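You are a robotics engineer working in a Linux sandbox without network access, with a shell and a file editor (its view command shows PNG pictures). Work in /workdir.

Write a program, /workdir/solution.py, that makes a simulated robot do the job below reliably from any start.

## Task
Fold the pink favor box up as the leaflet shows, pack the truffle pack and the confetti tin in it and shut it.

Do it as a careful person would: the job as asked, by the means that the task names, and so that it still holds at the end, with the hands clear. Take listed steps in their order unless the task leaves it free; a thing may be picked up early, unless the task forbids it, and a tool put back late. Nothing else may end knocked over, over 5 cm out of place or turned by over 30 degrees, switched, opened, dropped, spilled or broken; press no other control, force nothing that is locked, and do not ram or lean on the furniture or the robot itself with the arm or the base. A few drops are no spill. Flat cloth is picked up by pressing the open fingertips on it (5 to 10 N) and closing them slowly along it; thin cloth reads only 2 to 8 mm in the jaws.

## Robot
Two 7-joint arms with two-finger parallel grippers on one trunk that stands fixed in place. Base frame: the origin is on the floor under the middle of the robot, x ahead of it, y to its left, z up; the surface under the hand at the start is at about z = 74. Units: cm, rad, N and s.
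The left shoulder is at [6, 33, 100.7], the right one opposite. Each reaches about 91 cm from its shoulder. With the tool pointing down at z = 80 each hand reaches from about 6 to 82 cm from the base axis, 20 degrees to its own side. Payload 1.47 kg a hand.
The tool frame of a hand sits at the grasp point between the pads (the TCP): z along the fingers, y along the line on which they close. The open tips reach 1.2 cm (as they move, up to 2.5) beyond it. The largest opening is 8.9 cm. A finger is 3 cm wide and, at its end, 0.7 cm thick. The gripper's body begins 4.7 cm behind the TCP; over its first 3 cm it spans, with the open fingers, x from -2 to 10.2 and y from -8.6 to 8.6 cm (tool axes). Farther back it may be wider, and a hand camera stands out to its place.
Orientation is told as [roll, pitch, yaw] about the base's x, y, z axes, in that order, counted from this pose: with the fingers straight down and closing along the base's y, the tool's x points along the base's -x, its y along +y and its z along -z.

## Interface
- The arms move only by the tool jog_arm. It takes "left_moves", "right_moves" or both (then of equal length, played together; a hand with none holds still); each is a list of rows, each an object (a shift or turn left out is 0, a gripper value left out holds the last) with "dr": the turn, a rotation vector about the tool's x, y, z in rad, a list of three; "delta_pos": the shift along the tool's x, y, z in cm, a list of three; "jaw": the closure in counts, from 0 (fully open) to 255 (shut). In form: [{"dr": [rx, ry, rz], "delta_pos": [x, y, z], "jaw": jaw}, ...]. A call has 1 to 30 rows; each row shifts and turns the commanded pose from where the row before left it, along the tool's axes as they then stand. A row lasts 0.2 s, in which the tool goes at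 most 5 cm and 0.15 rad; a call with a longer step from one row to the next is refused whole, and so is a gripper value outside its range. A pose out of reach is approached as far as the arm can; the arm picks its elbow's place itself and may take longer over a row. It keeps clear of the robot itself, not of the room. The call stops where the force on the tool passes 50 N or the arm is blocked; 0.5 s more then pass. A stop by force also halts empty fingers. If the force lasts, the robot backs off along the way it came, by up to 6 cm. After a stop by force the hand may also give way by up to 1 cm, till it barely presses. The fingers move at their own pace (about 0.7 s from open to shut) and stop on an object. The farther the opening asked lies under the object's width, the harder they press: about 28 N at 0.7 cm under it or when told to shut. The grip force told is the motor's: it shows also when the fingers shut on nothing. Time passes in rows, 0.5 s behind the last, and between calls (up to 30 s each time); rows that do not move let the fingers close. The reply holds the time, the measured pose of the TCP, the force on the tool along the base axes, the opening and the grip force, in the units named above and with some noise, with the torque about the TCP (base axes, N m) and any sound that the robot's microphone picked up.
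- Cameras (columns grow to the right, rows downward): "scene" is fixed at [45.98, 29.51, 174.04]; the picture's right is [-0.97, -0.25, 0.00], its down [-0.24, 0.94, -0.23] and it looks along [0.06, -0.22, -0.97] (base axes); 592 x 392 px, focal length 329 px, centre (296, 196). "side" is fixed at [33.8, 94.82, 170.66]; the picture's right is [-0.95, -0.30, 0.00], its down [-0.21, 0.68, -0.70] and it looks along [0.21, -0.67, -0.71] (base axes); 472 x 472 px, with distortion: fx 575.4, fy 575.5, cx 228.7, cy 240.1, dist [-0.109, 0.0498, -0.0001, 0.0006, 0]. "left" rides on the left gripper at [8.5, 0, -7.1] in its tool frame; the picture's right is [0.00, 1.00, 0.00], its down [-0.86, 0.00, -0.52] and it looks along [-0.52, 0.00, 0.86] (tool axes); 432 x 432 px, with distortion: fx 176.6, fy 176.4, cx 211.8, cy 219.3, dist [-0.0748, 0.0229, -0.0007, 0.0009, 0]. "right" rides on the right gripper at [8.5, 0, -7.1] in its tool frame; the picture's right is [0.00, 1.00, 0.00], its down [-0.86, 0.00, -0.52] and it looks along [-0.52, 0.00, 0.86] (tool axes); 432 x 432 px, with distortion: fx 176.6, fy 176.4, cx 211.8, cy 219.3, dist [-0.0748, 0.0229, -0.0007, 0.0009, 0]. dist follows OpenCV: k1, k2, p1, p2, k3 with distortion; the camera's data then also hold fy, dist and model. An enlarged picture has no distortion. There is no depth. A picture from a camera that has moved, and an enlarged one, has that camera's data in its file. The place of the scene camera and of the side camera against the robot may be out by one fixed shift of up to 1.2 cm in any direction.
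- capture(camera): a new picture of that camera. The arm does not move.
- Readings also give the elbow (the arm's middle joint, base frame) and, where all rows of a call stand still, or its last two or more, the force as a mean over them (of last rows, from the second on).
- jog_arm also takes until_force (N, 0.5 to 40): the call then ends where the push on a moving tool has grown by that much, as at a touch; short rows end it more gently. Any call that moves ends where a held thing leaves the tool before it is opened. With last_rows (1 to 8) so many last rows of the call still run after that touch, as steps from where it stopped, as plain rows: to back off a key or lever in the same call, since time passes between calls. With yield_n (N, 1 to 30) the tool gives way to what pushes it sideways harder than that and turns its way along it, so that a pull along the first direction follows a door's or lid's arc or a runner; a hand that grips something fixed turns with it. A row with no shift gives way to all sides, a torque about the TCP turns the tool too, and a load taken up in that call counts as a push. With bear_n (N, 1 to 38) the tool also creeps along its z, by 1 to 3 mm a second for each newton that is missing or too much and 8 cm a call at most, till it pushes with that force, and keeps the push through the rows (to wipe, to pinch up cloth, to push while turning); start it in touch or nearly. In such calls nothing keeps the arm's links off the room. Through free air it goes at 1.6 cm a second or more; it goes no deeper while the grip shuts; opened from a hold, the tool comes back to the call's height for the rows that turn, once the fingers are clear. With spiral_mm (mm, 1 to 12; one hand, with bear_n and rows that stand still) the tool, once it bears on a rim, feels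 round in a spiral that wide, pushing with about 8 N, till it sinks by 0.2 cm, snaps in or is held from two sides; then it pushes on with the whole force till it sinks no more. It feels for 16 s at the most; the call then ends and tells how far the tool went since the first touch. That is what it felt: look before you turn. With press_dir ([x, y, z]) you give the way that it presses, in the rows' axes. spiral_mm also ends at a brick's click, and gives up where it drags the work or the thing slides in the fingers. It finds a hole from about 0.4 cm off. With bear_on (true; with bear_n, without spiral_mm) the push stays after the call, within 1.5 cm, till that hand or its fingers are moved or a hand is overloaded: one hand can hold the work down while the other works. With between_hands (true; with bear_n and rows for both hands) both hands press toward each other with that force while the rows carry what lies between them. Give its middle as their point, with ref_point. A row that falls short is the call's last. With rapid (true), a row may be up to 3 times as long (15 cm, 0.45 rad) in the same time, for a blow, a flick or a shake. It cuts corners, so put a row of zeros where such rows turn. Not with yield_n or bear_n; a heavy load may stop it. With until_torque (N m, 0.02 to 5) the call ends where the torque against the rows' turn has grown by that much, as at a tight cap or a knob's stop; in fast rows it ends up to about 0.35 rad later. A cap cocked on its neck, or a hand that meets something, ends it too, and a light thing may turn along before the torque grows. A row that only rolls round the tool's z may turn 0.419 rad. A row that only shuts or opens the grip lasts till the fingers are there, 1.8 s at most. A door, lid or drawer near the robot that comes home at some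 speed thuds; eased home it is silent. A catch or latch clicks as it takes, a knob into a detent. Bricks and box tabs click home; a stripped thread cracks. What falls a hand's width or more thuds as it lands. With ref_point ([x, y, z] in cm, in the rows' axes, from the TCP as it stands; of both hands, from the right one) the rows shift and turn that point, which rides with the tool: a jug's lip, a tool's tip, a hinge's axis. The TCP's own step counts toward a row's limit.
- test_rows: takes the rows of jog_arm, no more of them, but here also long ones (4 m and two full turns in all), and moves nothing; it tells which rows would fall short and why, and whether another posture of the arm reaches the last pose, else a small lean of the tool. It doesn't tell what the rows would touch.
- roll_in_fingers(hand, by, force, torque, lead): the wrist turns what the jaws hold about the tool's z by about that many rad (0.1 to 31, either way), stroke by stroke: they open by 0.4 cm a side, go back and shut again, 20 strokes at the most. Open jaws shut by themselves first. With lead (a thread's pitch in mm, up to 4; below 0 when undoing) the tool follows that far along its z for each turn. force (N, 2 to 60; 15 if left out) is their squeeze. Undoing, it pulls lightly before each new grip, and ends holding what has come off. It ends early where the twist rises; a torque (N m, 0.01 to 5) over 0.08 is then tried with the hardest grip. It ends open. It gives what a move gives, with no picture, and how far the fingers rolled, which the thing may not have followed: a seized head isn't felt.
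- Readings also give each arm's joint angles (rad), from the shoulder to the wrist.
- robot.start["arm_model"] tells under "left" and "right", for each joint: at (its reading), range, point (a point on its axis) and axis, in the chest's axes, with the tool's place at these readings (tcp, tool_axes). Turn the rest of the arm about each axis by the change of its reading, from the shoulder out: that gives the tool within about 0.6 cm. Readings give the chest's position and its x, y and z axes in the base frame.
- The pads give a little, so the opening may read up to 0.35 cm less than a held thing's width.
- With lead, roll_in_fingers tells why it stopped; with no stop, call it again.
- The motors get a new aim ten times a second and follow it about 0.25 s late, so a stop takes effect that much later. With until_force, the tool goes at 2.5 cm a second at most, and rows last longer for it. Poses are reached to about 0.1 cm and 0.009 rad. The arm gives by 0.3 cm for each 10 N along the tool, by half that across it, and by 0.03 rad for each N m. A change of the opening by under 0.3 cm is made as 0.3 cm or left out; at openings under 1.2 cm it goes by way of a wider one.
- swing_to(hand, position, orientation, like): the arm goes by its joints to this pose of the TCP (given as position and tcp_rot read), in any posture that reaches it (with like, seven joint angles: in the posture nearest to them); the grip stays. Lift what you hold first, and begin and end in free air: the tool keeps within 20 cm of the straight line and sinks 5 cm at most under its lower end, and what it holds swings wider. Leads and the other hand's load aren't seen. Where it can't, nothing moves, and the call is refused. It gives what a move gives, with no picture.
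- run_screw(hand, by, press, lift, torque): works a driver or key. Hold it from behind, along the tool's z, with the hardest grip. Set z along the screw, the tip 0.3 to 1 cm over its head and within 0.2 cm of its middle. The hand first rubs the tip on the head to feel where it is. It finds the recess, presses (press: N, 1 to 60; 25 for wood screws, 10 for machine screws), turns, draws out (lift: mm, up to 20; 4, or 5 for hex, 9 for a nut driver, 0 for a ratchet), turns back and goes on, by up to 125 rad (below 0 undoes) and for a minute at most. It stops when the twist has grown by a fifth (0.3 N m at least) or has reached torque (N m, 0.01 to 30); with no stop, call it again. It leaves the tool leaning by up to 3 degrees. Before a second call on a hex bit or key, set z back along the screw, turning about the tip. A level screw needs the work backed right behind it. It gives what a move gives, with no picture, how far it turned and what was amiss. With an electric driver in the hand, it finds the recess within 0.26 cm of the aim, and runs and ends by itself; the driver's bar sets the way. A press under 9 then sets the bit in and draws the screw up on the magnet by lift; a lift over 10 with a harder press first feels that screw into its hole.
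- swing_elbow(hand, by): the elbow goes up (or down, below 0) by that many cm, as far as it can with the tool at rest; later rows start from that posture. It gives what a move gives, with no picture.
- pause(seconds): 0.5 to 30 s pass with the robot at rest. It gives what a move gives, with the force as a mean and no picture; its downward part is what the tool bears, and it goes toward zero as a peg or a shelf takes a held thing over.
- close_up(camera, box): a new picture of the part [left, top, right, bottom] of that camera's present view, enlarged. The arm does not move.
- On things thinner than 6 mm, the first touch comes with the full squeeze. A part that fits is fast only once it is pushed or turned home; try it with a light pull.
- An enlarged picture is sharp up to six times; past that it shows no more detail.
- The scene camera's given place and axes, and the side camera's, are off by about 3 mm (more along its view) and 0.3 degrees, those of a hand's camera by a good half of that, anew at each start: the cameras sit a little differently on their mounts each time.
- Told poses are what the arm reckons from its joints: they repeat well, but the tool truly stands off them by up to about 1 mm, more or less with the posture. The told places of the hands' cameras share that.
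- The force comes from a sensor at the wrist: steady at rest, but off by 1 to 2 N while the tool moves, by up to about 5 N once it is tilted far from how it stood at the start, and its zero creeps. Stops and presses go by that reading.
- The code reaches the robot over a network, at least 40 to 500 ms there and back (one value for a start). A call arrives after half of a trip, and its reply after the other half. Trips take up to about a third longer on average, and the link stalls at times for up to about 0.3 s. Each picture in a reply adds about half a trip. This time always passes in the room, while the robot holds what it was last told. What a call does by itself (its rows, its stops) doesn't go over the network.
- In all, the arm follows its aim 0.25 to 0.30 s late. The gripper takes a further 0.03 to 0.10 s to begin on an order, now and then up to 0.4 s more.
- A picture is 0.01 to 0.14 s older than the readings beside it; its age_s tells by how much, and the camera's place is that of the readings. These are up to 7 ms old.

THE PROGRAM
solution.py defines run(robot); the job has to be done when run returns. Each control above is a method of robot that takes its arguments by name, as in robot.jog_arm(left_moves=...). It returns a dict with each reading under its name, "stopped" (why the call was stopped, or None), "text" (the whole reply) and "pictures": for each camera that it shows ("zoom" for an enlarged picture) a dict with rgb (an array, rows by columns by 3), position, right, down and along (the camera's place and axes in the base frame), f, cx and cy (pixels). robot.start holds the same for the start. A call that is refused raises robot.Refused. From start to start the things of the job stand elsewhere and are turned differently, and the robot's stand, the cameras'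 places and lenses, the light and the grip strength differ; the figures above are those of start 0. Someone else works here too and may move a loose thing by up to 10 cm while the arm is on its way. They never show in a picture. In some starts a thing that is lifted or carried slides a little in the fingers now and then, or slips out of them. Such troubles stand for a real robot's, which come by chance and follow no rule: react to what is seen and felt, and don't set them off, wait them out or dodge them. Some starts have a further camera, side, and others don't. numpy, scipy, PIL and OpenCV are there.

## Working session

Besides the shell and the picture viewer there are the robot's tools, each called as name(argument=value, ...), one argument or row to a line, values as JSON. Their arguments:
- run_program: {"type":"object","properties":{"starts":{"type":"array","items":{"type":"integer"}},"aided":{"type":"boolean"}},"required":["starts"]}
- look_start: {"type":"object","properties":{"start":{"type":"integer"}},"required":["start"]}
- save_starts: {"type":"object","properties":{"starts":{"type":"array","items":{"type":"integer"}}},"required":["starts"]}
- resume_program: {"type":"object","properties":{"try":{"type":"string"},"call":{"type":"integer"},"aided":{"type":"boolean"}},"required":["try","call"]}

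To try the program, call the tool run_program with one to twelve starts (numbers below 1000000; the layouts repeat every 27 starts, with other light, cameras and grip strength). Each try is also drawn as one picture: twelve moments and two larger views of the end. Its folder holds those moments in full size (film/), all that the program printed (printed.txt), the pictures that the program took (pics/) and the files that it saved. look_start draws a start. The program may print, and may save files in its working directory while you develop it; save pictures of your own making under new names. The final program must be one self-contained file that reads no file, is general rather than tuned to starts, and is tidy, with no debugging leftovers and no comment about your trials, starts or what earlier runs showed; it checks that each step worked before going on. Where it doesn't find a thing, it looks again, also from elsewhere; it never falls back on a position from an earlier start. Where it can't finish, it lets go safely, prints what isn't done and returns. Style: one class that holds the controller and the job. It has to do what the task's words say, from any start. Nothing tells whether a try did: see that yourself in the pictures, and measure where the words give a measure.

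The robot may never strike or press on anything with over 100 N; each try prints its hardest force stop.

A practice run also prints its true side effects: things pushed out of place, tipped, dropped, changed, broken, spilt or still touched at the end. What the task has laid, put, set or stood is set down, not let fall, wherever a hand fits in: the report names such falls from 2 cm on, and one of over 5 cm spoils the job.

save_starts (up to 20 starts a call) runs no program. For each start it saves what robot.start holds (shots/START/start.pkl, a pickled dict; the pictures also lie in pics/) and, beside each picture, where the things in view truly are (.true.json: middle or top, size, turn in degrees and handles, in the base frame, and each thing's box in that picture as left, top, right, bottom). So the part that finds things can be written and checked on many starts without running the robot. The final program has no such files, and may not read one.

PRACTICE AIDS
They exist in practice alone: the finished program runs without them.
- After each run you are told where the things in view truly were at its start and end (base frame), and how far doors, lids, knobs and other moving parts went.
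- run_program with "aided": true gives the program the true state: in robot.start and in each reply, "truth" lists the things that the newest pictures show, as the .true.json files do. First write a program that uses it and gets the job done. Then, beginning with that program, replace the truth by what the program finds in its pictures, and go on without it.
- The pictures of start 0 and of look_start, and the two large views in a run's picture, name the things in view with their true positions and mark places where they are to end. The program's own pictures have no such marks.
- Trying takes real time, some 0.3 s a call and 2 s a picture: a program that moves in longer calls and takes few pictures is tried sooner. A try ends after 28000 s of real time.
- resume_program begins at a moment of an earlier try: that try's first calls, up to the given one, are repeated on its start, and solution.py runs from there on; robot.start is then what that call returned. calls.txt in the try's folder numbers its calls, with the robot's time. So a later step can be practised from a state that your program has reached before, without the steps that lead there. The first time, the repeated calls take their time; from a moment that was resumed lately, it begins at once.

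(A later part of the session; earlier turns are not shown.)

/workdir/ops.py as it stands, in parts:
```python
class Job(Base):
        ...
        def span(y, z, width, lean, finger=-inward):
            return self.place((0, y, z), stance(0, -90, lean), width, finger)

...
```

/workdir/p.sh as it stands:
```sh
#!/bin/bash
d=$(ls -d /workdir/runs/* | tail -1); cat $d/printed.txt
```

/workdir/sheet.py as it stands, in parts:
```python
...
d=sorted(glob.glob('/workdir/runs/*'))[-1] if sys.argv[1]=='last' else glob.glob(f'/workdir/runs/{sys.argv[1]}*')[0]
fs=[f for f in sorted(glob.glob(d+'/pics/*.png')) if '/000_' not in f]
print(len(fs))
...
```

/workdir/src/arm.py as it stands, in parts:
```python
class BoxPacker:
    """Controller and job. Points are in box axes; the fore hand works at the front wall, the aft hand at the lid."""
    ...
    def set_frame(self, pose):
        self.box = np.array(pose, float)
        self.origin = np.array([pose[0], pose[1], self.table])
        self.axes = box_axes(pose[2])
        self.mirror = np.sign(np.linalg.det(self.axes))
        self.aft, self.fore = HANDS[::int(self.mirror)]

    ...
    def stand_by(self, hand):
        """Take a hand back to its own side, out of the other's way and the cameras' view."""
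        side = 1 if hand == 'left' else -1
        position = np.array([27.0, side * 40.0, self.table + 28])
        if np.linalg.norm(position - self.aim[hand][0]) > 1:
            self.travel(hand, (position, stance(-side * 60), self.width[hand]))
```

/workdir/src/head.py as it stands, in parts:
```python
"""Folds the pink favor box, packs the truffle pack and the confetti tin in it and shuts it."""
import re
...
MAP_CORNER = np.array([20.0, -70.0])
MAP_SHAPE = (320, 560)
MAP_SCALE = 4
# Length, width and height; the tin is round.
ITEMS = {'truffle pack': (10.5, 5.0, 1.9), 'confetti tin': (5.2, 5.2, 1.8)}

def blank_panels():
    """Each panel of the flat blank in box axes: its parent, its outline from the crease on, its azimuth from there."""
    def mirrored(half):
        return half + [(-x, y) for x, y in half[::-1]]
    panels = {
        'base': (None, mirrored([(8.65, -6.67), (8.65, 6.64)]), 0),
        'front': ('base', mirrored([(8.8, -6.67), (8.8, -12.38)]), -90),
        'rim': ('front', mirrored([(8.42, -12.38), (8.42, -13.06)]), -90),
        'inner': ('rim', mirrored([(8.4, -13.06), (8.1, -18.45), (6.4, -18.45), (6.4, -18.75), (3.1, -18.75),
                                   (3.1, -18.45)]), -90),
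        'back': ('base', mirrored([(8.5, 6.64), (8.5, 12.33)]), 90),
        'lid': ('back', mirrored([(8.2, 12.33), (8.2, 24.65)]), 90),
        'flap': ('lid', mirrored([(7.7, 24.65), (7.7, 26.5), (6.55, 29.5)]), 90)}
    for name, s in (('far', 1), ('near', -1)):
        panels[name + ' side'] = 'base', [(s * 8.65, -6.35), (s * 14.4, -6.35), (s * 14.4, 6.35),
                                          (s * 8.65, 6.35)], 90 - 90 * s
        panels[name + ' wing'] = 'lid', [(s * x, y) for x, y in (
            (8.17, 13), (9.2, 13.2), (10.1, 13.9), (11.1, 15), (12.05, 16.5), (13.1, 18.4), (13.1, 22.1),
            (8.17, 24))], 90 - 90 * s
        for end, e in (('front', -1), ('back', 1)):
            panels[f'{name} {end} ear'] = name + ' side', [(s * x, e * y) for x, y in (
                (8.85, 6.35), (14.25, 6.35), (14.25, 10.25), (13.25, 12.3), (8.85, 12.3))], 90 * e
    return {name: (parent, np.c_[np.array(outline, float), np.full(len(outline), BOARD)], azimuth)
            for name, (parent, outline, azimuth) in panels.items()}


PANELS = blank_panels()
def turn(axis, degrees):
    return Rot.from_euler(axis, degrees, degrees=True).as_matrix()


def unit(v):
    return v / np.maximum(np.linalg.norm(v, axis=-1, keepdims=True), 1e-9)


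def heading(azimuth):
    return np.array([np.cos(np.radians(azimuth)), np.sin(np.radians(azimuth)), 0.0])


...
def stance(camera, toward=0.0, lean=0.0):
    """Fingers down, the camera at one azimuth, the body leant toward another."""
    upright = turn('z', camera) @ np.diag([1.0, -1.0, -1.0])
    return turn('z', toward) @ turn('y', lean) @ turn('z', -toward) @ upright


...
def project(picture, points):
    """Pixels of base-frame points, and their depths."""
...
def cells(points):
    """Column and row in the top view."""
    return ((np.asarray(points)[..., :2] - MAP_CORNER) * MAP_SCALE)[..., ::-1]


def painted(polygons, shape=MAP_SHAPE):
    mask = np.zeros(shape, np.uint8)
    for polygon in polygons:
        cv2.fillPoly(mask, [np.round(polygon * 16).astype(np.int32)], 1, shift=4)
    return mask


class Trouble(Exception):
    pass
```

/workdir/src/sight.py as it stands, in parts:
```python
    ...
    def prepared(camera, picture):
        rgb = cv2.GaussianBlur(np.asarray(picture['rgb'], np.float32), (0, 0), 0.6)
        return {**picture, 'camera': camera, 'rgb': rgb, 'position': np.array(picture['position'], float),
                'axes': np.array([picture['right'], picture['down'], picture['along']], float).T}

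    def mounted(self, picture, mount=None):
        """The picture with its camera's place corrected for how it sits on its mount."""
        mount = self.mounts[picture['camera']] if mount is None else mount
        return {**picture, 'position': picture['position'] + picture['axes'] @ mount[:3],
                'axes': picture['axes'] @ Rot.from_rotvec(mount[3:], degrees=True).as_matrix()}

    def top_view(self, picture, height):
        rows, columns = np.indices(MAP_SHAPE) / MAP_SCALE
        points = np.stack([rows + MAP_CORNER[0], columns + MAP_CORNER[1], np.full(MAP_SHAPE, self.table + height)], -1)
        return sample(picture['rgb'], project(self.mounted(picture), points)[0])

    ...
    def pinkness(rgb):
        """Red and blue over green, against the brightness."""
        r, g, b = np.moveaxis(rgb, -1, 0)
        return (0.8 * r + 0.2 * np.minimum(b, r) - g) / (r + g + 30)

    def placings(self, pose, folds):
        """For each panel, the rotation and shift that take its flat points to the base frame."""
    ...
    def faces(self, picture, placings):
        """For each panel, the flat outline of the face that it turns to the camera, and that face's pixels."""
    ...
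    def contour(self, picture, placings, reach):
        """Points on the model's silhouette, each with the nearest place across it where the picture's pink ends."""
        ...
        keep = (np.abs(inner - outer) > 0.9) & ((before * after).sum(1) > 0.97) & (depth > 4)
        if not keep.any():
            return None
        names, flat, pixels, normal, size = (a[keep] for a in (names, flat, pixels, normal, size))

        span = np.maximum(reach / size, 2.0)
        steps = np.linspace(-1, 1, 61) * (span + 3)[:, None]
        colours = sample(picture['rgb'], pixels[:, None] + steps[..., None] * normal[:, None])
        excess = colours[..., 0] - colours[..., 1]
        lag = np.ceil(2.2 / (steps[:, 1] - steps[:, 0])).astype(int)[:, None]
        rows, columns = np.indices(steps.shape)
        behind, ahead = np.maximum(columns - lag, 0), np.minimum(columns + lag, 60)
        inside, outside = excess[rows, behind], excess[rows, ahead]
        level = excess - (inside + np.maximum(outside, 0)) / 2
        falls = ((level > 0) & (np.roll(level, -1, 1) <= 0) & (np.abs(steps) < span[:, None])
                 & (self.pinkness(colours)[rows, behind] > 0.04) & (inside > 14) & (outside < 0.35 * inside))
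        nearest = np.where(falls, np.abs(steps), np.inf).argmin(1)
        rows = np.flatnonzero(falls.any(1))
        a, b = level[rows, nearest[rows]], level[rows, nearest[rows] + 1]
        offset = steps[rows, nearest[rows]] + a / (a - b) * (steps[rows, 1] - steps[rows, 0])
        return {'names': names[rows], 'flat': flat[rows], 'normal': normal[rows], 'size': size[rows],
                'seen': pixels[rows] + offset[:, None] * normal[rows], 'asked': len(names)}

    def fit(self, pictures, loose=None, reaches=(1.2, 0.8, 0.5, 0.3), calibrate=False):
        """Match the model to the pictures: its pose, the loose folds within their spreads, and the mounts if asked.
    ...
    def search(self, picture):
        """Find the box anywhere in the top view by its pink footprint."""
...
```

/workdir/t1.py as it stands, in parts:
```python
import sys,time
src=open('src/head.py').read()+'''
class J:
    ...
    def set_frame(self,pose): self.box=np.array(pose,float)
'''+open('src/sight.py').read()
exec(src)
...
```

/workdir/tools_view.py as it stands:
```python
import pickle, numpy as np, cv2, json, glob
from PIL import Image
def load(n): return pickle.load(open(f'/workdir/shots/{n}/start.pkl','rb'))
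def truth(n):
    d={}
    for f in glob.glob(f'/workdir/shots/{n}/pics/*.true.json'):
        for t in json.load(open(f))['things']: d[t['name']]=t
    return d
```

View /workdir/tmp/a.png

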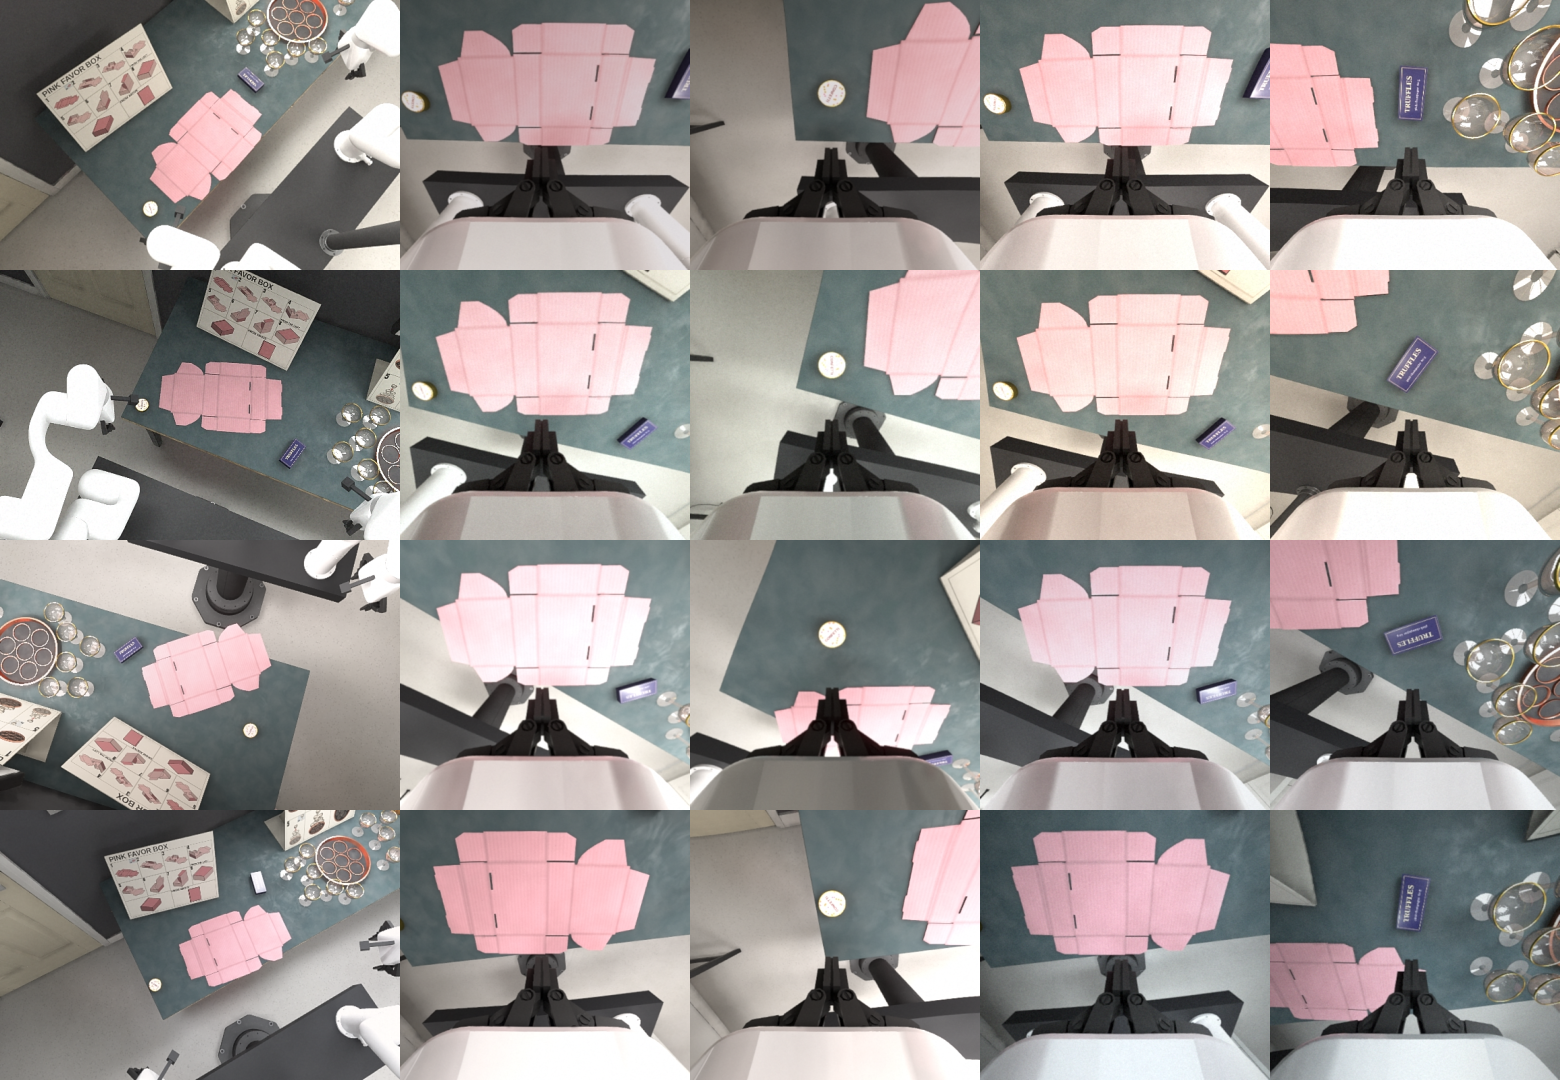

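```bash
cd /workdir && python3 - <<'E'
s=open('src/sight.py').read()
a=s.index("        excess = colours[..., 0]"); b=s.index("        nearest = np.where(falls")
s=s[:a]+'''        lag = np.ceil(2.2 / (steps[:, 1] - steps[:, 0])).astype(int)[:, None]
        rows, columns = np.indices(steps.shape)
        inside, outside = colours[rows, np.maximum(columns - lag, 0)], colours[rows, np.minimum(columns + lag, 60)]
        level = ((colours - (inside + outside) / 2) * unit(inside - outside)).sum(-1)
        falls = ((level > 0) & (np.roll(level, -1, 1) <= 0) & (np.abs(steps) < span[:, None])
                 & (np.linalg.norm(inside - outside, axis=-1) > 25) & (self.pinkness(inside) > 0.04)
                 & (self.pinkness(outside) < 0.45 * self.pinkness(inside)))
'''+s[b:]
s=s.replace('''        """Red and blue over green, against the brightness."""
        r, g, b = np.moveaxis(rgb, -1, 0)
        return (0.8 * r + 0.2 * np.minimum(b, r) - g) / (r + g + 30)''','''        """Red and blue over green, against the brightness; overexposed red counts as pink."""
        r, g, b = np.moveaxis(rgb, -1, 0)
        return (0.8 * r + 0.2 * np.minimum(b, r) - g) / (r + g + 30) + 0.06 * np.clip((r - 238) / 14, 0, 1)''')
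open('src/sight.py','w').write(s)
E
cat > off.py <<'E'
import sys,time,glob,pickle,json
from PIL import Image
src=''.join(open(f'/workdir/src/{n}.py').read() for n in ('head','arm','sight','room','job'))
exec(src)
np.set_printoptions(suppress=True,precision=2,linewidth=150)
from tools_view import load,truth
class FR:
    def __init__(s,n=0): s.start=load(n)
def J(n=0): return BoxPacker(FR(n))
def pics(run):
    d=glob.glob(f'/workdir/runs/{run}*')[0] if run!='last' else sorted(glob.glob('/workdir/runs/*'))[-1]
    fs=[f for f in sorted(glob.glob(d+'/pics/*.png')) if '/000_' not in f]; ms=sorted(glob.glob(d+'/m*.pkl')); out=[]
    for f,m in zip(fs[len(fs)-len(ms):],ms):
        p=json.load(open(f.replace('.png','.json'))); p['rgb']=np.array(Image.open(f).convert('RGB')); m=pickle.load(open(m,'rb'))
        p=BoxPacker.prepared(m['camera'],p); p['m']=m; out.append(p)
    return out
def tpose(p):
    b=p['m']['truth']['pink favor box']; return np.array([*b['centre'][:2],b['yaw']])
def err(j,T):
    d=j.box-T; d[2]=(d[2]+180)%360-180; return d
def overlay(j,p,k=2):
    im=cv2.resize(np.clip(p['rgb'],0,255).astype(np.uint8),None,fx=k,fy=k,interpolation=cv2.INTER_CUBIC); pl=j.placings(j.box,j.folds)
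    for _,px,_ in j.faces(j.mounted(p),pl).values(): cv2.polylines(im,[np.round(((px+0.5)*k-0.5)*16).astype(np.int32)],True,(0,0,255),1,cv2.LINE_AA,4)
    f=j.contour(p,pl,0.4)
    if f:
        for q in f['seen']: cv2.circle(im,tuple(np.round((q+0.5)*k-0.5).astype(int)),1,(0,255,0),-1)
    return im
def save(ims,cols=3):
    H=max(i.shape[0] for i in ims); W=max(i.shape[1] for i in ims); ims=[np.pad(i,((0,H-i.shape[0]),(0,W-i.shape[1]),(0,0))) for i in ims]
    while len(ims)%cols: ims.append(ims[0]*0)
    Image.fromarray(np.vstack([np.hstack(ims[i:i+cols]) for i in range(0,len(ims),cols)]).astype(np.uint8)).save('/workdir/tmp/a.png')
E
cat > t3.py <<'E'
from off import *
ims=[]
for n in (12,15,6,4):
    P=pics(f'050_start{n}'); T=tpose(P[0]); j=J(); sc=j.search(P[0]); j.fit([P[0]],reaches=(2,1.2,.8,.5))
    V=[P[i] for i in (1,2,3,5,6,7)]; t=time.time()
    m=j.fit(V,calibrate=True)[0]; print(n,'%.2f %.2f'%(sc,m),err(j,T),j.mounts['left'],j.mounts['right'],'%.1fs'%(time.time()-t))
    b=j.box.copy(); o=''
    for p in V:
        j.set_frame(b+[.4,.4,1]); m=j.fit([p])[0]; o+=' %.2f %s'%(m,j.box-b)
    print('    ',o); j.set_frame(b)
    ims.append(overlay(j,P[2])[30:500,60:810])
save(ims,2)
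E
python3 t3.py
```

```text
12 0.93 0.77 [-0.01 -0.14 -0.09] [ 0.13 -0.07  0.54  0.08 -0.19  0.22] [ 0.07  0.02 -0.1   0.12 -0.12  0.39] 0.4s
      0.80 [0.14 0.1  0.18] 0.78 [ 0.02 -0.02 -0.03] 0.68 [ 0.05 -0.05 -0.09] 0.84 [-0.06 -0.04  0.06] 0.87 [-0.02  0.01  0.06] 0.75 [-0.06  0.1   0.02]
15 0.96 0.92 [-0.02 -0.03 -0.35] [-0.04 -0.16  0.31  0.25  0.03  0.19] [-0.01 -0.13 -0.21  0.32  0.09  0.18] 0.4s
      0.89 [0.02 0.05 0.07] 0.97 [ 0.   -0.02 -0.01] 0.88 [ 0.01  0.05 -0.01] 0.89 [-0.01 -0.02  0.03] 0.97 [ 0.   -0.02  0.02] 0.92 [-0.02 -0.02  0.01]
6 0.92 0.91 [-0.04 -0.1   0.22] [ 0.07  0.07  0.25  0.    0.03 -0.27] [ 0.09 -0.06  0.4   0.12  0.14 -0.26] 0.4s
      0.87 [-0.03  0.07 -0.11] 0.96 [-0.    0.01 -0.03] 0.91 [-0.04  0.   -0.02] 0.88 [ 0.06 -0.12 -0.09] 0.97 [ 0.01 -0.   -0.01] 0.88 [ 0.05 -0.01 -0.  ]
4 0.94 0.81 [ 0.07 -0.2   0.2 ] [-0.08  0.02  0.13  0.12  0.08  0.11] [-0.09 -0.06 -0.22  0.04 -0.05 -0.14] 0.4s
      0.87 [-0.04  0.04  0.04] 0.83 [-0.02  0.02 -0.01] 0.74 [-0.05  0.11 -0.08] 0.88 [ 0.04 -0.04  0.04] 0.82 [ 0.01 -0.03  0.01] 0.71 [ 0.02 -0.03 -0.02]
```

View /workdir/tmp/a.png

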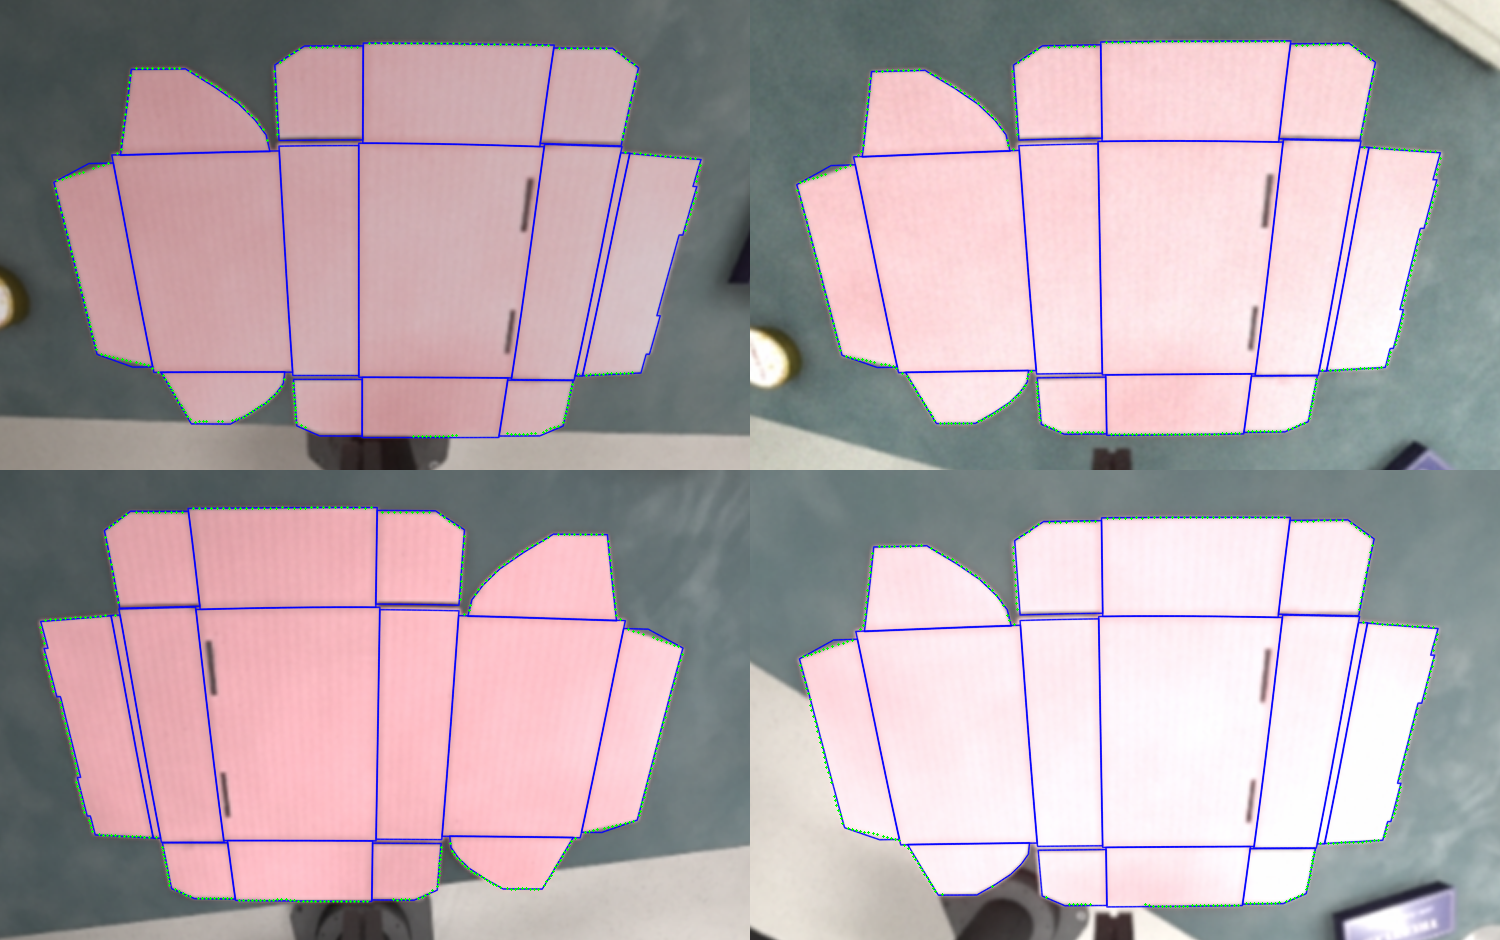

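```bash
cd /workdir && python3 - <<'E'
s=open('src/head.py').read()
s=s.replace("mirrored([(7.7, 24.65), (7.7, 26.5), (6.55, 29.5)])","mirrored([(7.7, 24.65), (6.55, 29.5)])")
s=s.replace('''

class Trouble''','''

def spaced(mask):
    """For each cell of the top view, how far off the nearest marked cell lies."""
    return cv2.distanceTransform((~mask).astype(np.uint8), cv2.DIST_L2, 5) / MAP_SCALE


def rectangle(left, right, near, far):
    return np.array([(left, near, 0), (right, near, 0), (right, far, 0), (left, far, 0)], float)


def footprint(name, yaw, margin=0.0):
    """An item's outline about its middle."""
    length, width = np.array(ITEMS[name][:2]) / 2 + margin
    if length == width:
        return np.array([width * heading(azimuth) for azimuth in range(0, 360, 10)])
    return rectangle(-length, length, -width, width) @ turn('z', yaw).T


class Trouble''')
open('src/head.py','w').write(s)
s=open('src/sight.py').read()
s=s.replace('''(self.pinkness(inside) > 0.04)
                 & (self.pinkness(outside) < 0.45 * self.pinkness(inside)))''','''(self.pinkness(inside) > 0.025)
                 & (self.pinkness(outside) < 0.6 * self.pinkness(inside) - 0.02))''')
open('src/sight.py','w').write(s)
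E
cat > src/room.py <<'E'

    # Seeing the table and the items

    def shade(self, picture, height):
        """The cells of the top view at this height in which the picture shows the box."""
        eye = self.mounted(picture)['position']
        outlines = [PANELS[name][1] @ rotation.T + shift
                    for name, (rotation, shift) in self.placings(self.box, self.folds).items()]
        return painted([cells(eye + (outline - eye) * (eye[2] - self.table - height) / (eye[2] - outline[:, 2:]))
                        for outline in outlines]) > 0

    def strangeness(self, picture, height):
        """A top view that is over 1 where the picture shows something else than the table, and nan where it ends."""
        around = spaced(self.shade(picture, 0.0))
        flat = np.log(self.top_view(picture, 0.0) + 10)
        bare = (self.ground if self.ground.any() else around < 6) & (around > 1) & np.isfinite(flat[..., 0])
        if bare.sum() < 500:
            return np.full(MAP_SHAPE, np.nan)
        tones = flat[bare]
        tones = tones[tones[:, 1] - tones[:, 0] >= np.percentile(tones[:, 1] - tones[:, 0], 30)]
        tone = np.log(self.top_view(picture, height) + 10) - np.median(tones, 0)
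        light = tone.mean(-1)
        tint = np.linalg.norm(tone - light[..., None], axis=-1)
        return np.hypot(tint / 0.13, np.maximum(light / 0.6, -light / 1.2))
E
cat > t4.py <<'E'
from off import *
ims=[]
for n in (12,15,6,4):
    P=pics(f'050_start{n}'); T=tpose(P[0]); j=J(); j.set_frame(T)
    for i,h in ((0,0),(2,0),(8,1.9)):
        s=j.strangeness(P[i],h); v=np.nan_to_num(s,nan=0)
        im=np.stack([np.clip(v*128,0,255)]*3,-1); im[v>1,1:]*=0.5; im[np.isnan(s)]=(0,0,100); ims.append(im[::-1,::-1][30:300,40:540])
save(ims,3)
E
python3 t4.py
```

```text
(no output)
```

View /workdir/tmp/a.png

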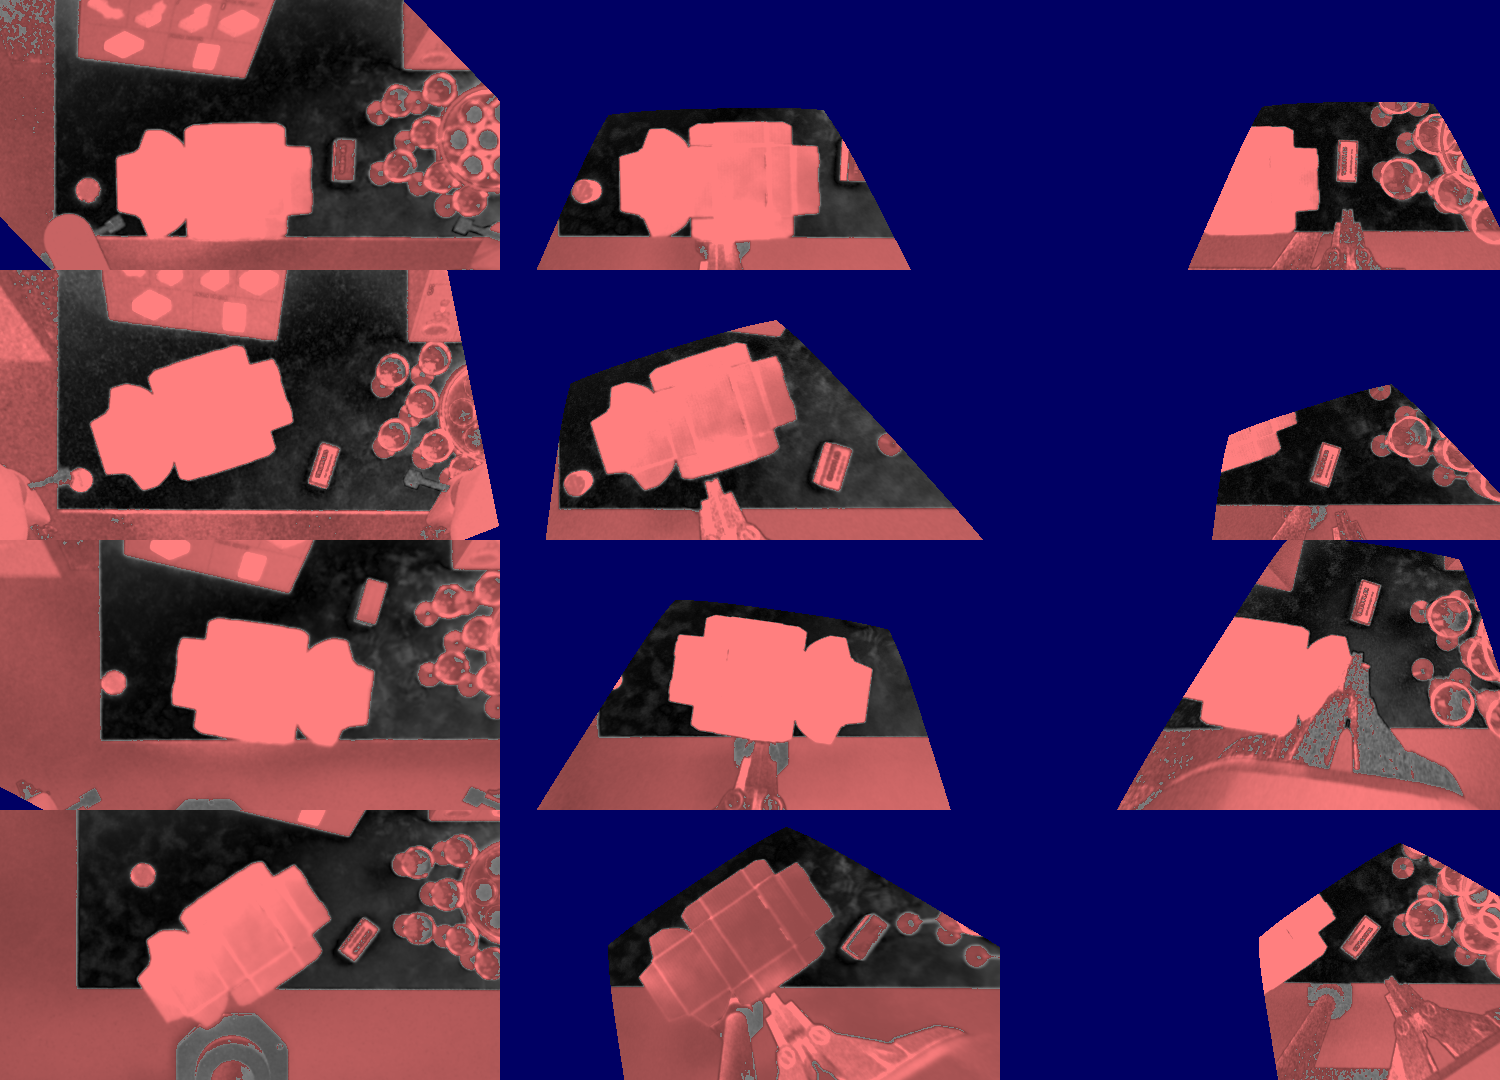

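```bash
cd /workdir && python3 - <<'E'
s=open('src/room.py').read()
s=s.replace("return np.hypot(tint / 0.13, np.maximum(light / 0.6, -light / 1.2))","return np.hypot(tint / 0.09, np.maximum(light / 0.45, -light / 1.0))")
s+='''
    def spot(self, picture, name, height=0.0):
        """How well the best place in the picture matches an item that lies at this height, and that place and turn."""
        top = height + ITEMS[name][2]
        rgb = np.nan_to_num(self.top_view(picture, top))
        r, g, b = np.moveaxis(rgb / (rgb.sum(-1, keepdims=True) + 45), -1, 0)
        card = (spaced(self.shade(picture, top)) < 1) * np.clip((r - g - np.abs(b - g) / 2) / 0.02, 0, 1)
        thing = np.nan_to_num(np.clip((self.strangeness(picture, top) - 0.7) / 0.6, 0, 1)) * (1 - card)
        tint = np.clip((g - b if name == TIN else b - g) / 0.04, -1, 1)
        best, size = (-np.inf,), (16 * MAP_SCALE + 1,) * 2
        for yaw in np.arange(-90, 90, 180 if name == TIN else 5):
            core, body, gap, rim = (painted([(footprint(name, yaw, margin)[:, 1::-1] + 8) * MAP_SCALE], size)
                                    for margin in (-0.6, -0.2, 0.2, 1.0))
            mark = body - core if name == TIN else body
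            match = (cv2.filter2D(thing, -1, body / body.sum() - (rim - gap) / (rim - gap).sum())
                     + 0.3 * cv2.filter2D(tint, -1, mark / mark.sum() - (rim - gap) / (rim - gap).sum()))
            best = max(best, (match.max(), np.unravel_index(match.argmax(), MAP_SHAPE), yaw))
        score, middle, yaw = best[0], MAP_CORNER + np.array(best[1]) / MAP_SCALE, best[2]
        for _ in range(3):
            moments = cv2.moments(thing * painted([cells(footprint(name, yaw, 0.4)[:, :2] + middle)]))
            middle = MAP_CORNER + np.array([moments['m01'], moments['m10']]) / max(moments['m00'], 1) / MAP_SCALE
            yaw = np.degrees(np.arctan2(2 * moments['mu11'], moments['mu02'] - moments['mu20'])) / 2
        return score, middle, 0.0 if name == TIN else yaw
'''
open('src/room.py','w').write(s)
s=open('src/head.py').read()
s=s.replace("ITEMS = {'truffle pack': (10.5, 5.0, 1.9), 'confetti tin': (5.2, 5.2, 1.8)}","TRUFFLE, TIN = 'truffle pack', 'confetti tin'\nITEMS = {TRUFFLE: (10.5, 5.0, 1.9), TIN: (5.2, 5.2, 1.8)}")
open('src/head.py','w').write(s)
s=open('src/arm.py').read()
s=s.replace("np.array([27.0, side * 40.0, self.table + 28])","np.array([24.0, side * 52.0, self.table + 28])").replace("stance(-side * 60)","stance(-side * 45)")
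open('src/arm.py','w').write(s)
E
cat > t5.py <<'E'
from off import *
def rep(j,p,T,name):
    sc,m,y=j.spot(p,name); t=T[name]; e=m-t['centre'][:2]
    return '%s%.2f %s %s'%('' if np.linalg.norm(e)<3 else 'X',sc,np.round(e,1) if np.linalg.norm(e)<3 else '','%.0f'%((y-t['yaw']+90)%180-90) if name==TRUFFLE and np.linalg.norm(e)<3 else '')
for n in (12,15,6,4):
    P=pics(f'050_start{n}'); T=tpose(P[0]); j=J(); j.set_frame(T); j.fit([P[i] for i in (1,2,3,5,6,7)],calibrate=True); T=P[0]['m']['truth']
    print(n,'|'.join(rep(j,P[i],T,name) for i,name in ((0,TRUFFLE),(0,TIN),(8,TRUFFLE),(4,TIN),(8,TIN),(4,TRUFFLE))))
for n in range(27):
    s=load(n); T=truth(n); j=J(); P={c:j.prepared(c,p) for c,p in s['pictures'].items()}; j.search(P['scene']); j.fit([P['scene']],reaches=(2,1.2,.8,.5))
    print(n,'|'.join(rep(j,P[c],T,name) for c,name in (('scene',TRUFFLE),('scene',TIN),('right',TRUFFLE),('left',TIN))))
E
time python3 t5.py
```

```text
12 1.22 [-0.3  1.8] -1|0.80 [0.1 1.2] |1.30 [ 0.1 -0. ] -0|1.13 [0.1 0. ] |X0.75  |X0.46  
15 1.20 [-1.   0.7] -0|0.93 [-0.8  0.3] |1.36 [0. 0.] 0|1.03 [-0.1  0.1] |X0.77  |X0.47  
6 0.86 [-0.5 -0.5] -1|0.77 [-0.9 -0.6] |1.16 [ 0.  -0.2] 1|1.01 [-0.1 -0. ] |X1.01  |X0.47  
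4 1.19 [-0.5  0.5] -0|0.88 [-0.3  0.2] |1.20 [-0.  -0.2] 0|1.14 [-0. -0.] |X0.93  |X0.71  
0 0.90 [ 0.6 -0.4] 0|0.99 [ 0.8 -0.3] |1.06 [-0.2  0.2] -1|X0.93  
1 0.61 [-0.6  0.9] -9|1.09 [0.1 0.3] |1.06 [-0.6  0.3] -0|X0.58  
2 1.11 [-1.1 -0.7] -2|0.71 [-0.7 -0.7] |1.07 [-0.1  0.1] 1|0.85 [-1.   1.7] 
3 X0.58  |0.71 [-0.2 -0.2] |1.10 [-0.4  0.3] -2|1.05 [-0.4 -0.4] 
4 1.19 [-0.5  0.5] -0|0.87 [-0.3  0.2] |1.10 [-0.4  0.2] 1|0.86 [-1.7  1.5] 
5 0.59 [-0.5  0.3] -10|1.03 [-0.8 -0.3] |1.02 [0.  0.3] -3|X0.66  
6 0.88 [-0.5 -0.5] -2|0.80 [-0.9 -0.6] |X0.50  |0.81 [-0.6 -0.3] 
7 1.12 [-1.4  0.1] 0|0.64 [-1.1  0.1] |X0.56  |0.97 [-0.2 -0. ] 
8 1.09 [ 0.1 -1.3] -2|0.82 [-0.4 -1.1] |1.21 [-0.3  0.2] -0|0.77 [-1.   1.1] 
9 0.90 [-0.3  0.2] -1|X0.61  |1.24 [-0.2  0.3] -2|0.86 [-0.6  0.1] 
10 1.22 [0.4 1. ] -2|1.01 [0.5 0.7] |1.03 [-0.3  0.2] -4|X0.86  
11 1.10 [0.2 0.3] -0|1.05 [ 0.3 -0.2] |X0.58  |0.86 [-0.9  1.6] 
12 0.69 [-0.2  1.7] -8|0.67 [0.2 1. ] |1.12 [-0.3  0.1] -3|1.03 [ 0.  -0.2] 
13 1.08 [-1.   0.5] -0|1.12 [-0.7  0.4] |0.80 [-0.2  0.3] 6|0.87 [-1.2  1.6] 
14 1.06 [-0.9  0.5] -4|1.01 [-1.   0.2] |1.22 [-0.2  0. ] -1|0.85 [-0.6  1.2] 
15 1.01 [-1.   0.7] 0|0.79 [-0.7  0.5] |1.35 [0.2 0.2] -0|0.82 [-0. -0.] 
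16 1.20 [ 0.8 -0.8] -2|1.07 [ 0.8 -1.1] |0.67 [-0.6 -0. ] -6|0.86 [-1.2  1.5] 
17 1.23 [-0.5  0.2] -0|0.99 [-0.4 -0.1] |1.03 [-0.5  0. ] -2|X0.89  
18 X0.64  |X0.57  |1.21 [-0.6  0.3] 1|X0.87  
19 0.68 [0.4 0.6] -2|0.91 [0.5 0.5] |1.18 [-0.4  0.1] -1|0.82 [-0.5 -0.1] 
20 X0.63  |1.11 [-0.8 -0.1] |0.95 [-0.1  0.1] -2|0.75 [-0.6  0.8] 
21 0.67 [-0.2 -0.3] -1|0.91 [ 0.2 -1.3] |1.09 [-0.3  0. ] -1|0.81 [-0.3 -0.5] 
22 1.32 [-0.4 -0.1] 0|0.78 [-0.6 -0.3] |0.71 [-0.5 -0.8] 0|X0.65  
23 X0.56  |X0.71  |1.17 [-0.1  0.5] -3|1.09 [ 0.  -0.5] 
24 1.06 [-0.4 -0.2] -1|X0.68  |0.85 [-0.3  0.4] -2|1.03 [-0.5 -0.1] 
25 1.17 [-0.4 -0.9] -1|1.05 [-0.5 -1.4] |1.17 [-0.2  0.1] 1|0.98 [-0.7 -0.3] 
26 1.06 [-0.7  0.7] 0|0.71 [-1.1  0.2] |1.12 [-0.2  0. ] -0|1.06 [-0.1 -0.3] 
real	1m6.549s
user	1m4.694s
sys	0m1.927s
```

```bash
cd /workdir && cat > t6.py <<'E'
from off import *
def feat(j,p):
    sc,m,y=j.spot(p,TIN); rgb=np.nan_to_num(j.top_view(p,1.8)); R,C=np.indices(MAP_SHAPE); c=cells(m); d=np.hypot(C-c[0],R-c[1])/4
    L=np.log(rgb+10); yel=(L[...,0]+L[...,1])/2-L[...,2]; ring=(d>2.1)&(d<2.7); core=d<1.7; out=(d>3.2)&(d<4)
    return m,'%.2f y %.2f %.2f %.2f l %.2f'%(sc,np.median(yel[core]),yel[ring].mean(),np.median(yel[out]),np.median(L.mean(-1)[core])-np.median(L.mean(-1)[out]))
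G={}
def rep(j,p,T):
    m,s=feat(j,p); ok=np.linalg.norm(m-T[TIN]['centre'][:2])<3; G.setdefault((ok,p['camera']=='scene'),[]).append(s)
for n in (12,15,6,4):
    P=pics(f'050_start{n}'); T=tpose(P[0]); j=J(); j.set_frame(T); T=P[0]['m']['truth']
    for i in (0,4,8): rep(j,P[i],T)
for n in range(0,27,2):
    s=load(n); T=truth(n); j=J(); P={c:j.prepared(c,p) for c,p in s['pictures'].items()}; j.search(P['scene'])
    for c in ('scene','right'): rep(j,P[c],T)
    px=project(P['scene'],np.array(T[TIN]['centre']))[0].astype(int); q=dict(P['scene']); q['rgb']=q['rgb'].copy(); q['rgb'][max(0,px[1]-20):px[1]+20,max(0,px[0]-20):px[0]+20]=255; rep(j,q,T)
for k,v in G.items(): print(k,' | '.join(v[:14]))
E
python3 t6.py
```

```text
(np.True_, True) 0.80 y 0.02 0.11 -0.01 l 0.95 | 0.93 y 0.07 0.17 -0.06 l 1.08 | 0.77 y 0.04 0.10 -0.06 l 0.97 | 0.88 y 0.05 0.14 -0.02 l 0.94 | 0.99 y 0.07 0.15 -0.08 l 1.09 | 0.71 y 0.04 0.10 -0.01 l 0.98 | 0.87 y 0.06 0.14 -0.02 l 0.98 | 0.81 y 0.05 0.10 -0.06 l 0.99 | 0.82 y 0.12 0.18 0.05 l 1.02 | 1.02 y 0.11 0.24 -0.02 l 1.09 | 0.67 y 0.10 0.13 -0.00 l 0.64 | 1.01 y 0.10 0.25 0.00 l 1.02 | 1.08 y 0.06 0.17 -0.07 l 1.07 | 1.11 y 0.03 0.17 -0.11 l 1.11
(np.True_, False) 1.08 y 0.02 0.13 -0.02 l 0.89 | 0.98 y 0.01 0.09 -0.04 l 0.76 | 0.98 y 0.01 0.13 -0.05 l 0.82 | 1.11 y 0.01 0.14 -0.04 l 0.87 | 0.96 y 0.09 0.15 -0.13 l 0.68
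(np.False_, False) 0.76 y 0.06 0.09 -0.01 l 0.30 | 0.76 y 0.08 0.03 0.00 l 0.41 | 1.00 y -0.03 -0.04 -0.13 l 0.44 | 0.94 y -0.00 -0.00 -0.08 l 0.27 | 0.96 y -0.01 -0.02 -0.09 l 0.23 | 0.99 y 0.01 0.01 -0.07 l 0.22 | 0.97 y -0.01 -0.01 -0.08 l 0.26 | 0.97 y -0.04 -0.04 -0.12 l 0.25 | 0.82 y 0.03 0.03 -0.04 l 0.27 | 0.91 y 0.02 0.01 -0.06 l 0.25 | 0.98 y 0.06 0.05 -0.01 l 0.27 | 0.95 y 0.02 0.01 -0.06 l 0.23 | 0.96 y -0.03 -0.03 -0.10 l 0.21 | 0.86 y 0.02 0.02 -0.05 l 0.31
(np.False_, True) 0.73 y 0.00 0.03 -0.08 l 0.35 | 0.65 y -0.03 -0.02 -0.03 l 0.69 | 0.65 y 0.08 0.06 -0.03 l 0.34 | 0.74 y 0.01 0.03 -0.07 l 0.30 | 0.74 y 0.10 0.11 0.03 l 0.30 | 0.82 y 0.06 0.09 0.00 l 0.36 | 0.63 y 0.03 -0.00 -0.04 l -0.38 | 0.73 y 0.07 0.07 -0.00 l 0.35 | 0.77 y 0.01 0.04 -0.05 l 0.32 | 0.57 y 0.16 0.14 0.02 l 0.03 | 0.57 y 0.16 0.14 0.02 l 0.03 | 0.69 y -0.01 -0.01 -0.10 l 0.30 | 0.61 y 0.07 0.05 -0.02 l 0.35 | 0.68 y 0.00 -0.01 -0.14 l 0.42
```

```bash
cd /workdir && python3 - <<'E'
s=open('src/room.py').read()
a=s.index("        tint = np.clip((g - b if"); b=s.index("            best = max(best, (match.max(), np.unravel")
s=s[:a]+'''        best, size = (-np.inf,), (16 * MAP_SCALE + 1,) * 2
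        for yaw in np.arange(-90, 90, 180 if name == TIN else 6):
            core, body, gap, outer = (painted([(footprint(name, yaw, margin)[:, 1::-1] + 8) * MAP_SCALE], size)
                                      for margin in (-0.7, -0.1, 0.2, 1.0))
            core, brim, body, around = (mask / mask.sum() for mask in (core, body - core, body, outer - gap))
            if name == TIN:
                match = cv2.filter2D(0.7 * thing + 0.4 * np.log(rgb.sum(-1) + 150), -1, body - around)
                match += np.minimum(cv2.filter2D(12 * (g - b), -1, brim - core), 0.4)
            else:
                match = cv2.filter2D(thing + 0.3 * np.clip((b - g) / 0.04, 0, 1), -1, body - around)
'''+s[b:]
open('src/room.py','w').write(s)
E
sed -i 's/^for n in range(27):/for n in range(0,27,2):/; s/((\x27scene\x27,TRUFFLE),(\x27scene\x27,TIN),(\x27right\x27,TRUFFLE),(\x27left\x27,TIN))/((\x27scene\x27,TRUFFLE),(\x27scene\x27,TIN),(\x27right\x27,TIN),(\x27left\x27,TIN))/' t5.py; time python3 t5.py
```

```text
12 1.16 [-0.3  1.8] -1|1.04 [0.1 1.2] |1.22 [ 0.1 -0. ] -0|1.28 [0.1 0. ] |X0.87  |X0.53  
15 1.18 [-1.   0.7] -0|1.11 [-0.8  0.3] |1.24 [0. 0.] 0|1.16 [-0.1  0.1] |X0.86  |X0.53  
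6 0.85 [-0.5 -0.5] -1|0.89 [-1.  -0.5] |1.13 [ 0.  -0.2] 1|1.17 [-0.1 -0. ] |X0.89  |X0.52  
4 1.22 [-0.5  0.5] -0|1.06 [-0.3  0.2] |1.20 [-0.  -0.2] 0|1.26 [-0. -0.] |X0.86  |X0.74  
0 0.85 [ 0.5 -0.5] 1|1.09 [ 0.7 -0.4] |X0.81  |1.03 [-0.4 -0.1] 
2 1.06 [-1.1 -0.7] -2|0.97 [-0.7 -0.7] |X0.86  |0.96 [-0.4  0.8] 
4 1.22 [-0.5  0.5] -0|1.05 [-0.3  0.2] |0.98 [-0.1 -0.8] |0.81 [ 0.1 -0.3] 
6 0.86 [-0.5 -0.5] -2|0.90 [-0.9 -0.5] |X0.70  |1.07 [-0.5 -0.2] 
8 1.00 [ 0.1 -1.3] -2|0.98 [-0.4 -1.1] |0.88 [-0.7 -0.4] |1.07 [-0.5  0.4] 
10 1.13 [0.4 1. ] -2|1.27 [0.5 0.6] |1.08 [-0.3 -0.3] |1.11 [-0.6 -0.3] 
12 0.67 [-0.2  1.7] -8|0.60 [0.2 1. ] |X0.77  |1.25 [ 0.  -0.2] 
14 1.04 [-0.9  0.5] -4|1.27 [-1.   0.1] |0.97 [-0.2 -0.8] |0.99 [-0.1  0.5] 
16 1.17 [ 0.8 -0.8] -2|1.25 [ 0.8 -1.1] |1.02 [-0.6 -0.6] |1.03 [-0.4  0.4] 
18 X0.64  |X0.58  |X0.85  |1.02 [-0.1 -0.2] 
20 X0.62  |1.30 [-0.8 -0.1] |0.78 [ 0.  -0.2] |0.79 [ 0.5 -0.4] 
22 1.25 [-0.4 -0.1] 0|1.08 [-0.4  0. ] |X0.76  |X0.56  
24 1.04 [-0.4 -0.2] -1|X0.80  |0.97 [0.3 0.3] |1.09 [-0.3  0. ] 
26 1.04 [-0.7  0.7] 0|X0.86  |X0.78  |1.06 [-0.1 -0.3] 
real	0m20.355s
user	0m19.922s
sys	0m0.833s
```

```bash
cd /workdir && python3 - <<'E'
s=open('src/room.py').read()
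s=s.replace('''    def strangeness(self, picture, height):
        """A top view that is over 1 where the picture shows something else than the table, and nan where it ends."""''','''    def contrast(self, picture, height):
        """Top views of how unlike the bare table the picture is (from about 1 on: something else) and how much lighter."""''')
s=s.replace("            return np.full(MAP_SHAPE, np.nan)","            return np.full((2, *MAP_SHAPE), np.nan)")
s=s.replace("-light / 1.0))","-light)), light")
s=s.replace('''        thing = np.nan_to_num(np.clip((self.strangeness(picture, top) - 0.7) / 0.6, 0, 1)) * (1 - card)
''','''        unlike, lighter = np.nan_to_num(self.contrast(picture, top))
        thing = np.clip((lighter - 0.25) / 0.35 if name == TIN else (unlike - 0.7) / 0.6, 0, 1) * (1 - card)
''')
s=s.replace('''            if name == TIN:
                match = cv2.filter2D(0.7 * thing + 0.4 * np.log(rgb.sum(-1) + 150), -1, body - around)
                match += np.minimum(cv2.filter2D(12 * (g - b), -1, brim - core), 0.4)
            else:
                match = cv2.filter2D(thing + 0.3 * np.clip((b - g) / 0.04, 0, 1), -1, body - around)
''','''            colour = cv2.filter2D(g - b, -1, 3 * (brim - core) if name == TIN else around - body)
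            match = cv2.filter2D(thing, -1, body - around) + np.minimum(6 * colour, 0.35)
''')
open('src/room.py','w').write(s)
E
time python3 t5.py
```

```text
12 1.19 [-0.3  1.8] -1|1.30 [0.1 1.1] |1.31 [ 0.1 -0. ] -0|1.28 [ 0.1 -0. ] |X0.85  |X0.47  
15 1.32 [-1.   0.7] -0|1.18 [-0.7  0.2] |1.32 [0. 0.] 0|1.21 [-0.   0.1] |X0.77  |X0.47  
6 0.86 [-0.5 -0.5] -1|1.21 [-0.9 -0.4] |1.31 [ 0.  -0.2] 1|1.24 [-0.1 -0.1] |X0.80  |X0.47  
4 1.33 [-0.5  0.5] -0|1.30 [-0.3  0.3] |1.34 [-0.  -0.2] 0|1.23 [-0.  -0.1] |X0.72  |0.78 [0.6 2.5] -6
0 0.85 [ 0.5 -0.5] 1|1.30 [ 0.8 -0.3] |0.78 [ 0.5 -0.9] |1.20 [-0.1  0.1] 
2 1.07 [-1.1 -0.7] -2|1.21 [-0.8 -0.8] |X0.64  |1.10 [-0.1  0.2] 
4 1.34 [-0.5  0.5] -0|1.31 [-0.3  0.3] |1.11 [ 0.2 -0.4] |1.10 [ 0.1 -0.6] 
6 0.87 [-0.5 -0.5] -2|1.17 [-0.9 -0.4] |X0.57  |1.26 [-0.2 -0.1] 
8 1.04 [ 0.1 -1.3] -2|1.15 [-0.4 -1.1] |1.09 [-0.4 -0. ] |0.94 [-0.  -0.2] 
10 1.23 [0.4 1. ] -2|1.29 [0.6 0.8] |1.16 [-0.2  0.1] |1.19 [-0.4 -0.2] 
12 0.66 [-0.2  1.7] -8|0.64 [-0.4  1.7] |X0.78  |1.24 [ 0.1 -0.1] 
14 1.14 [-0.9  0.5] -4|1.24 [-0.8  0.2] |1.09 [ 0.1 -0.3] |0.81 [ 0.2 -0.1] 
16 1.28 [ 0.8 -0.8] -2|1.26 [ 1. -1.] |1.11 [-0.2 -0.1] |1.20 [ 0.  -0.1] 
18 X0.60  |X0.86  |X0.66  |1.23 [0.2 0.3] 
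20 0.62 [-1.7  0.9] -6|1.24 [-0.7  0.1] |1.05 [0.1 0.1] |1.06 [ 0.5 -0.7] 
22 1.32 [-0.4 -0.1] 0|1.15 [-0.1  0.3] |X0.76  |X0.49  
24 1.28 [-0.4 -0.2] -1|X0.72  |1.13 [0.4 0.7] |1.25 [-0.1  0.2] 
26 1.34 [-0.7  0.7] 0|X0.73  |X0.70  |1.24 [ 0.1 -0.1] 
real	0m27.269s
user	0m26.722s
sys	0m0.872s
```

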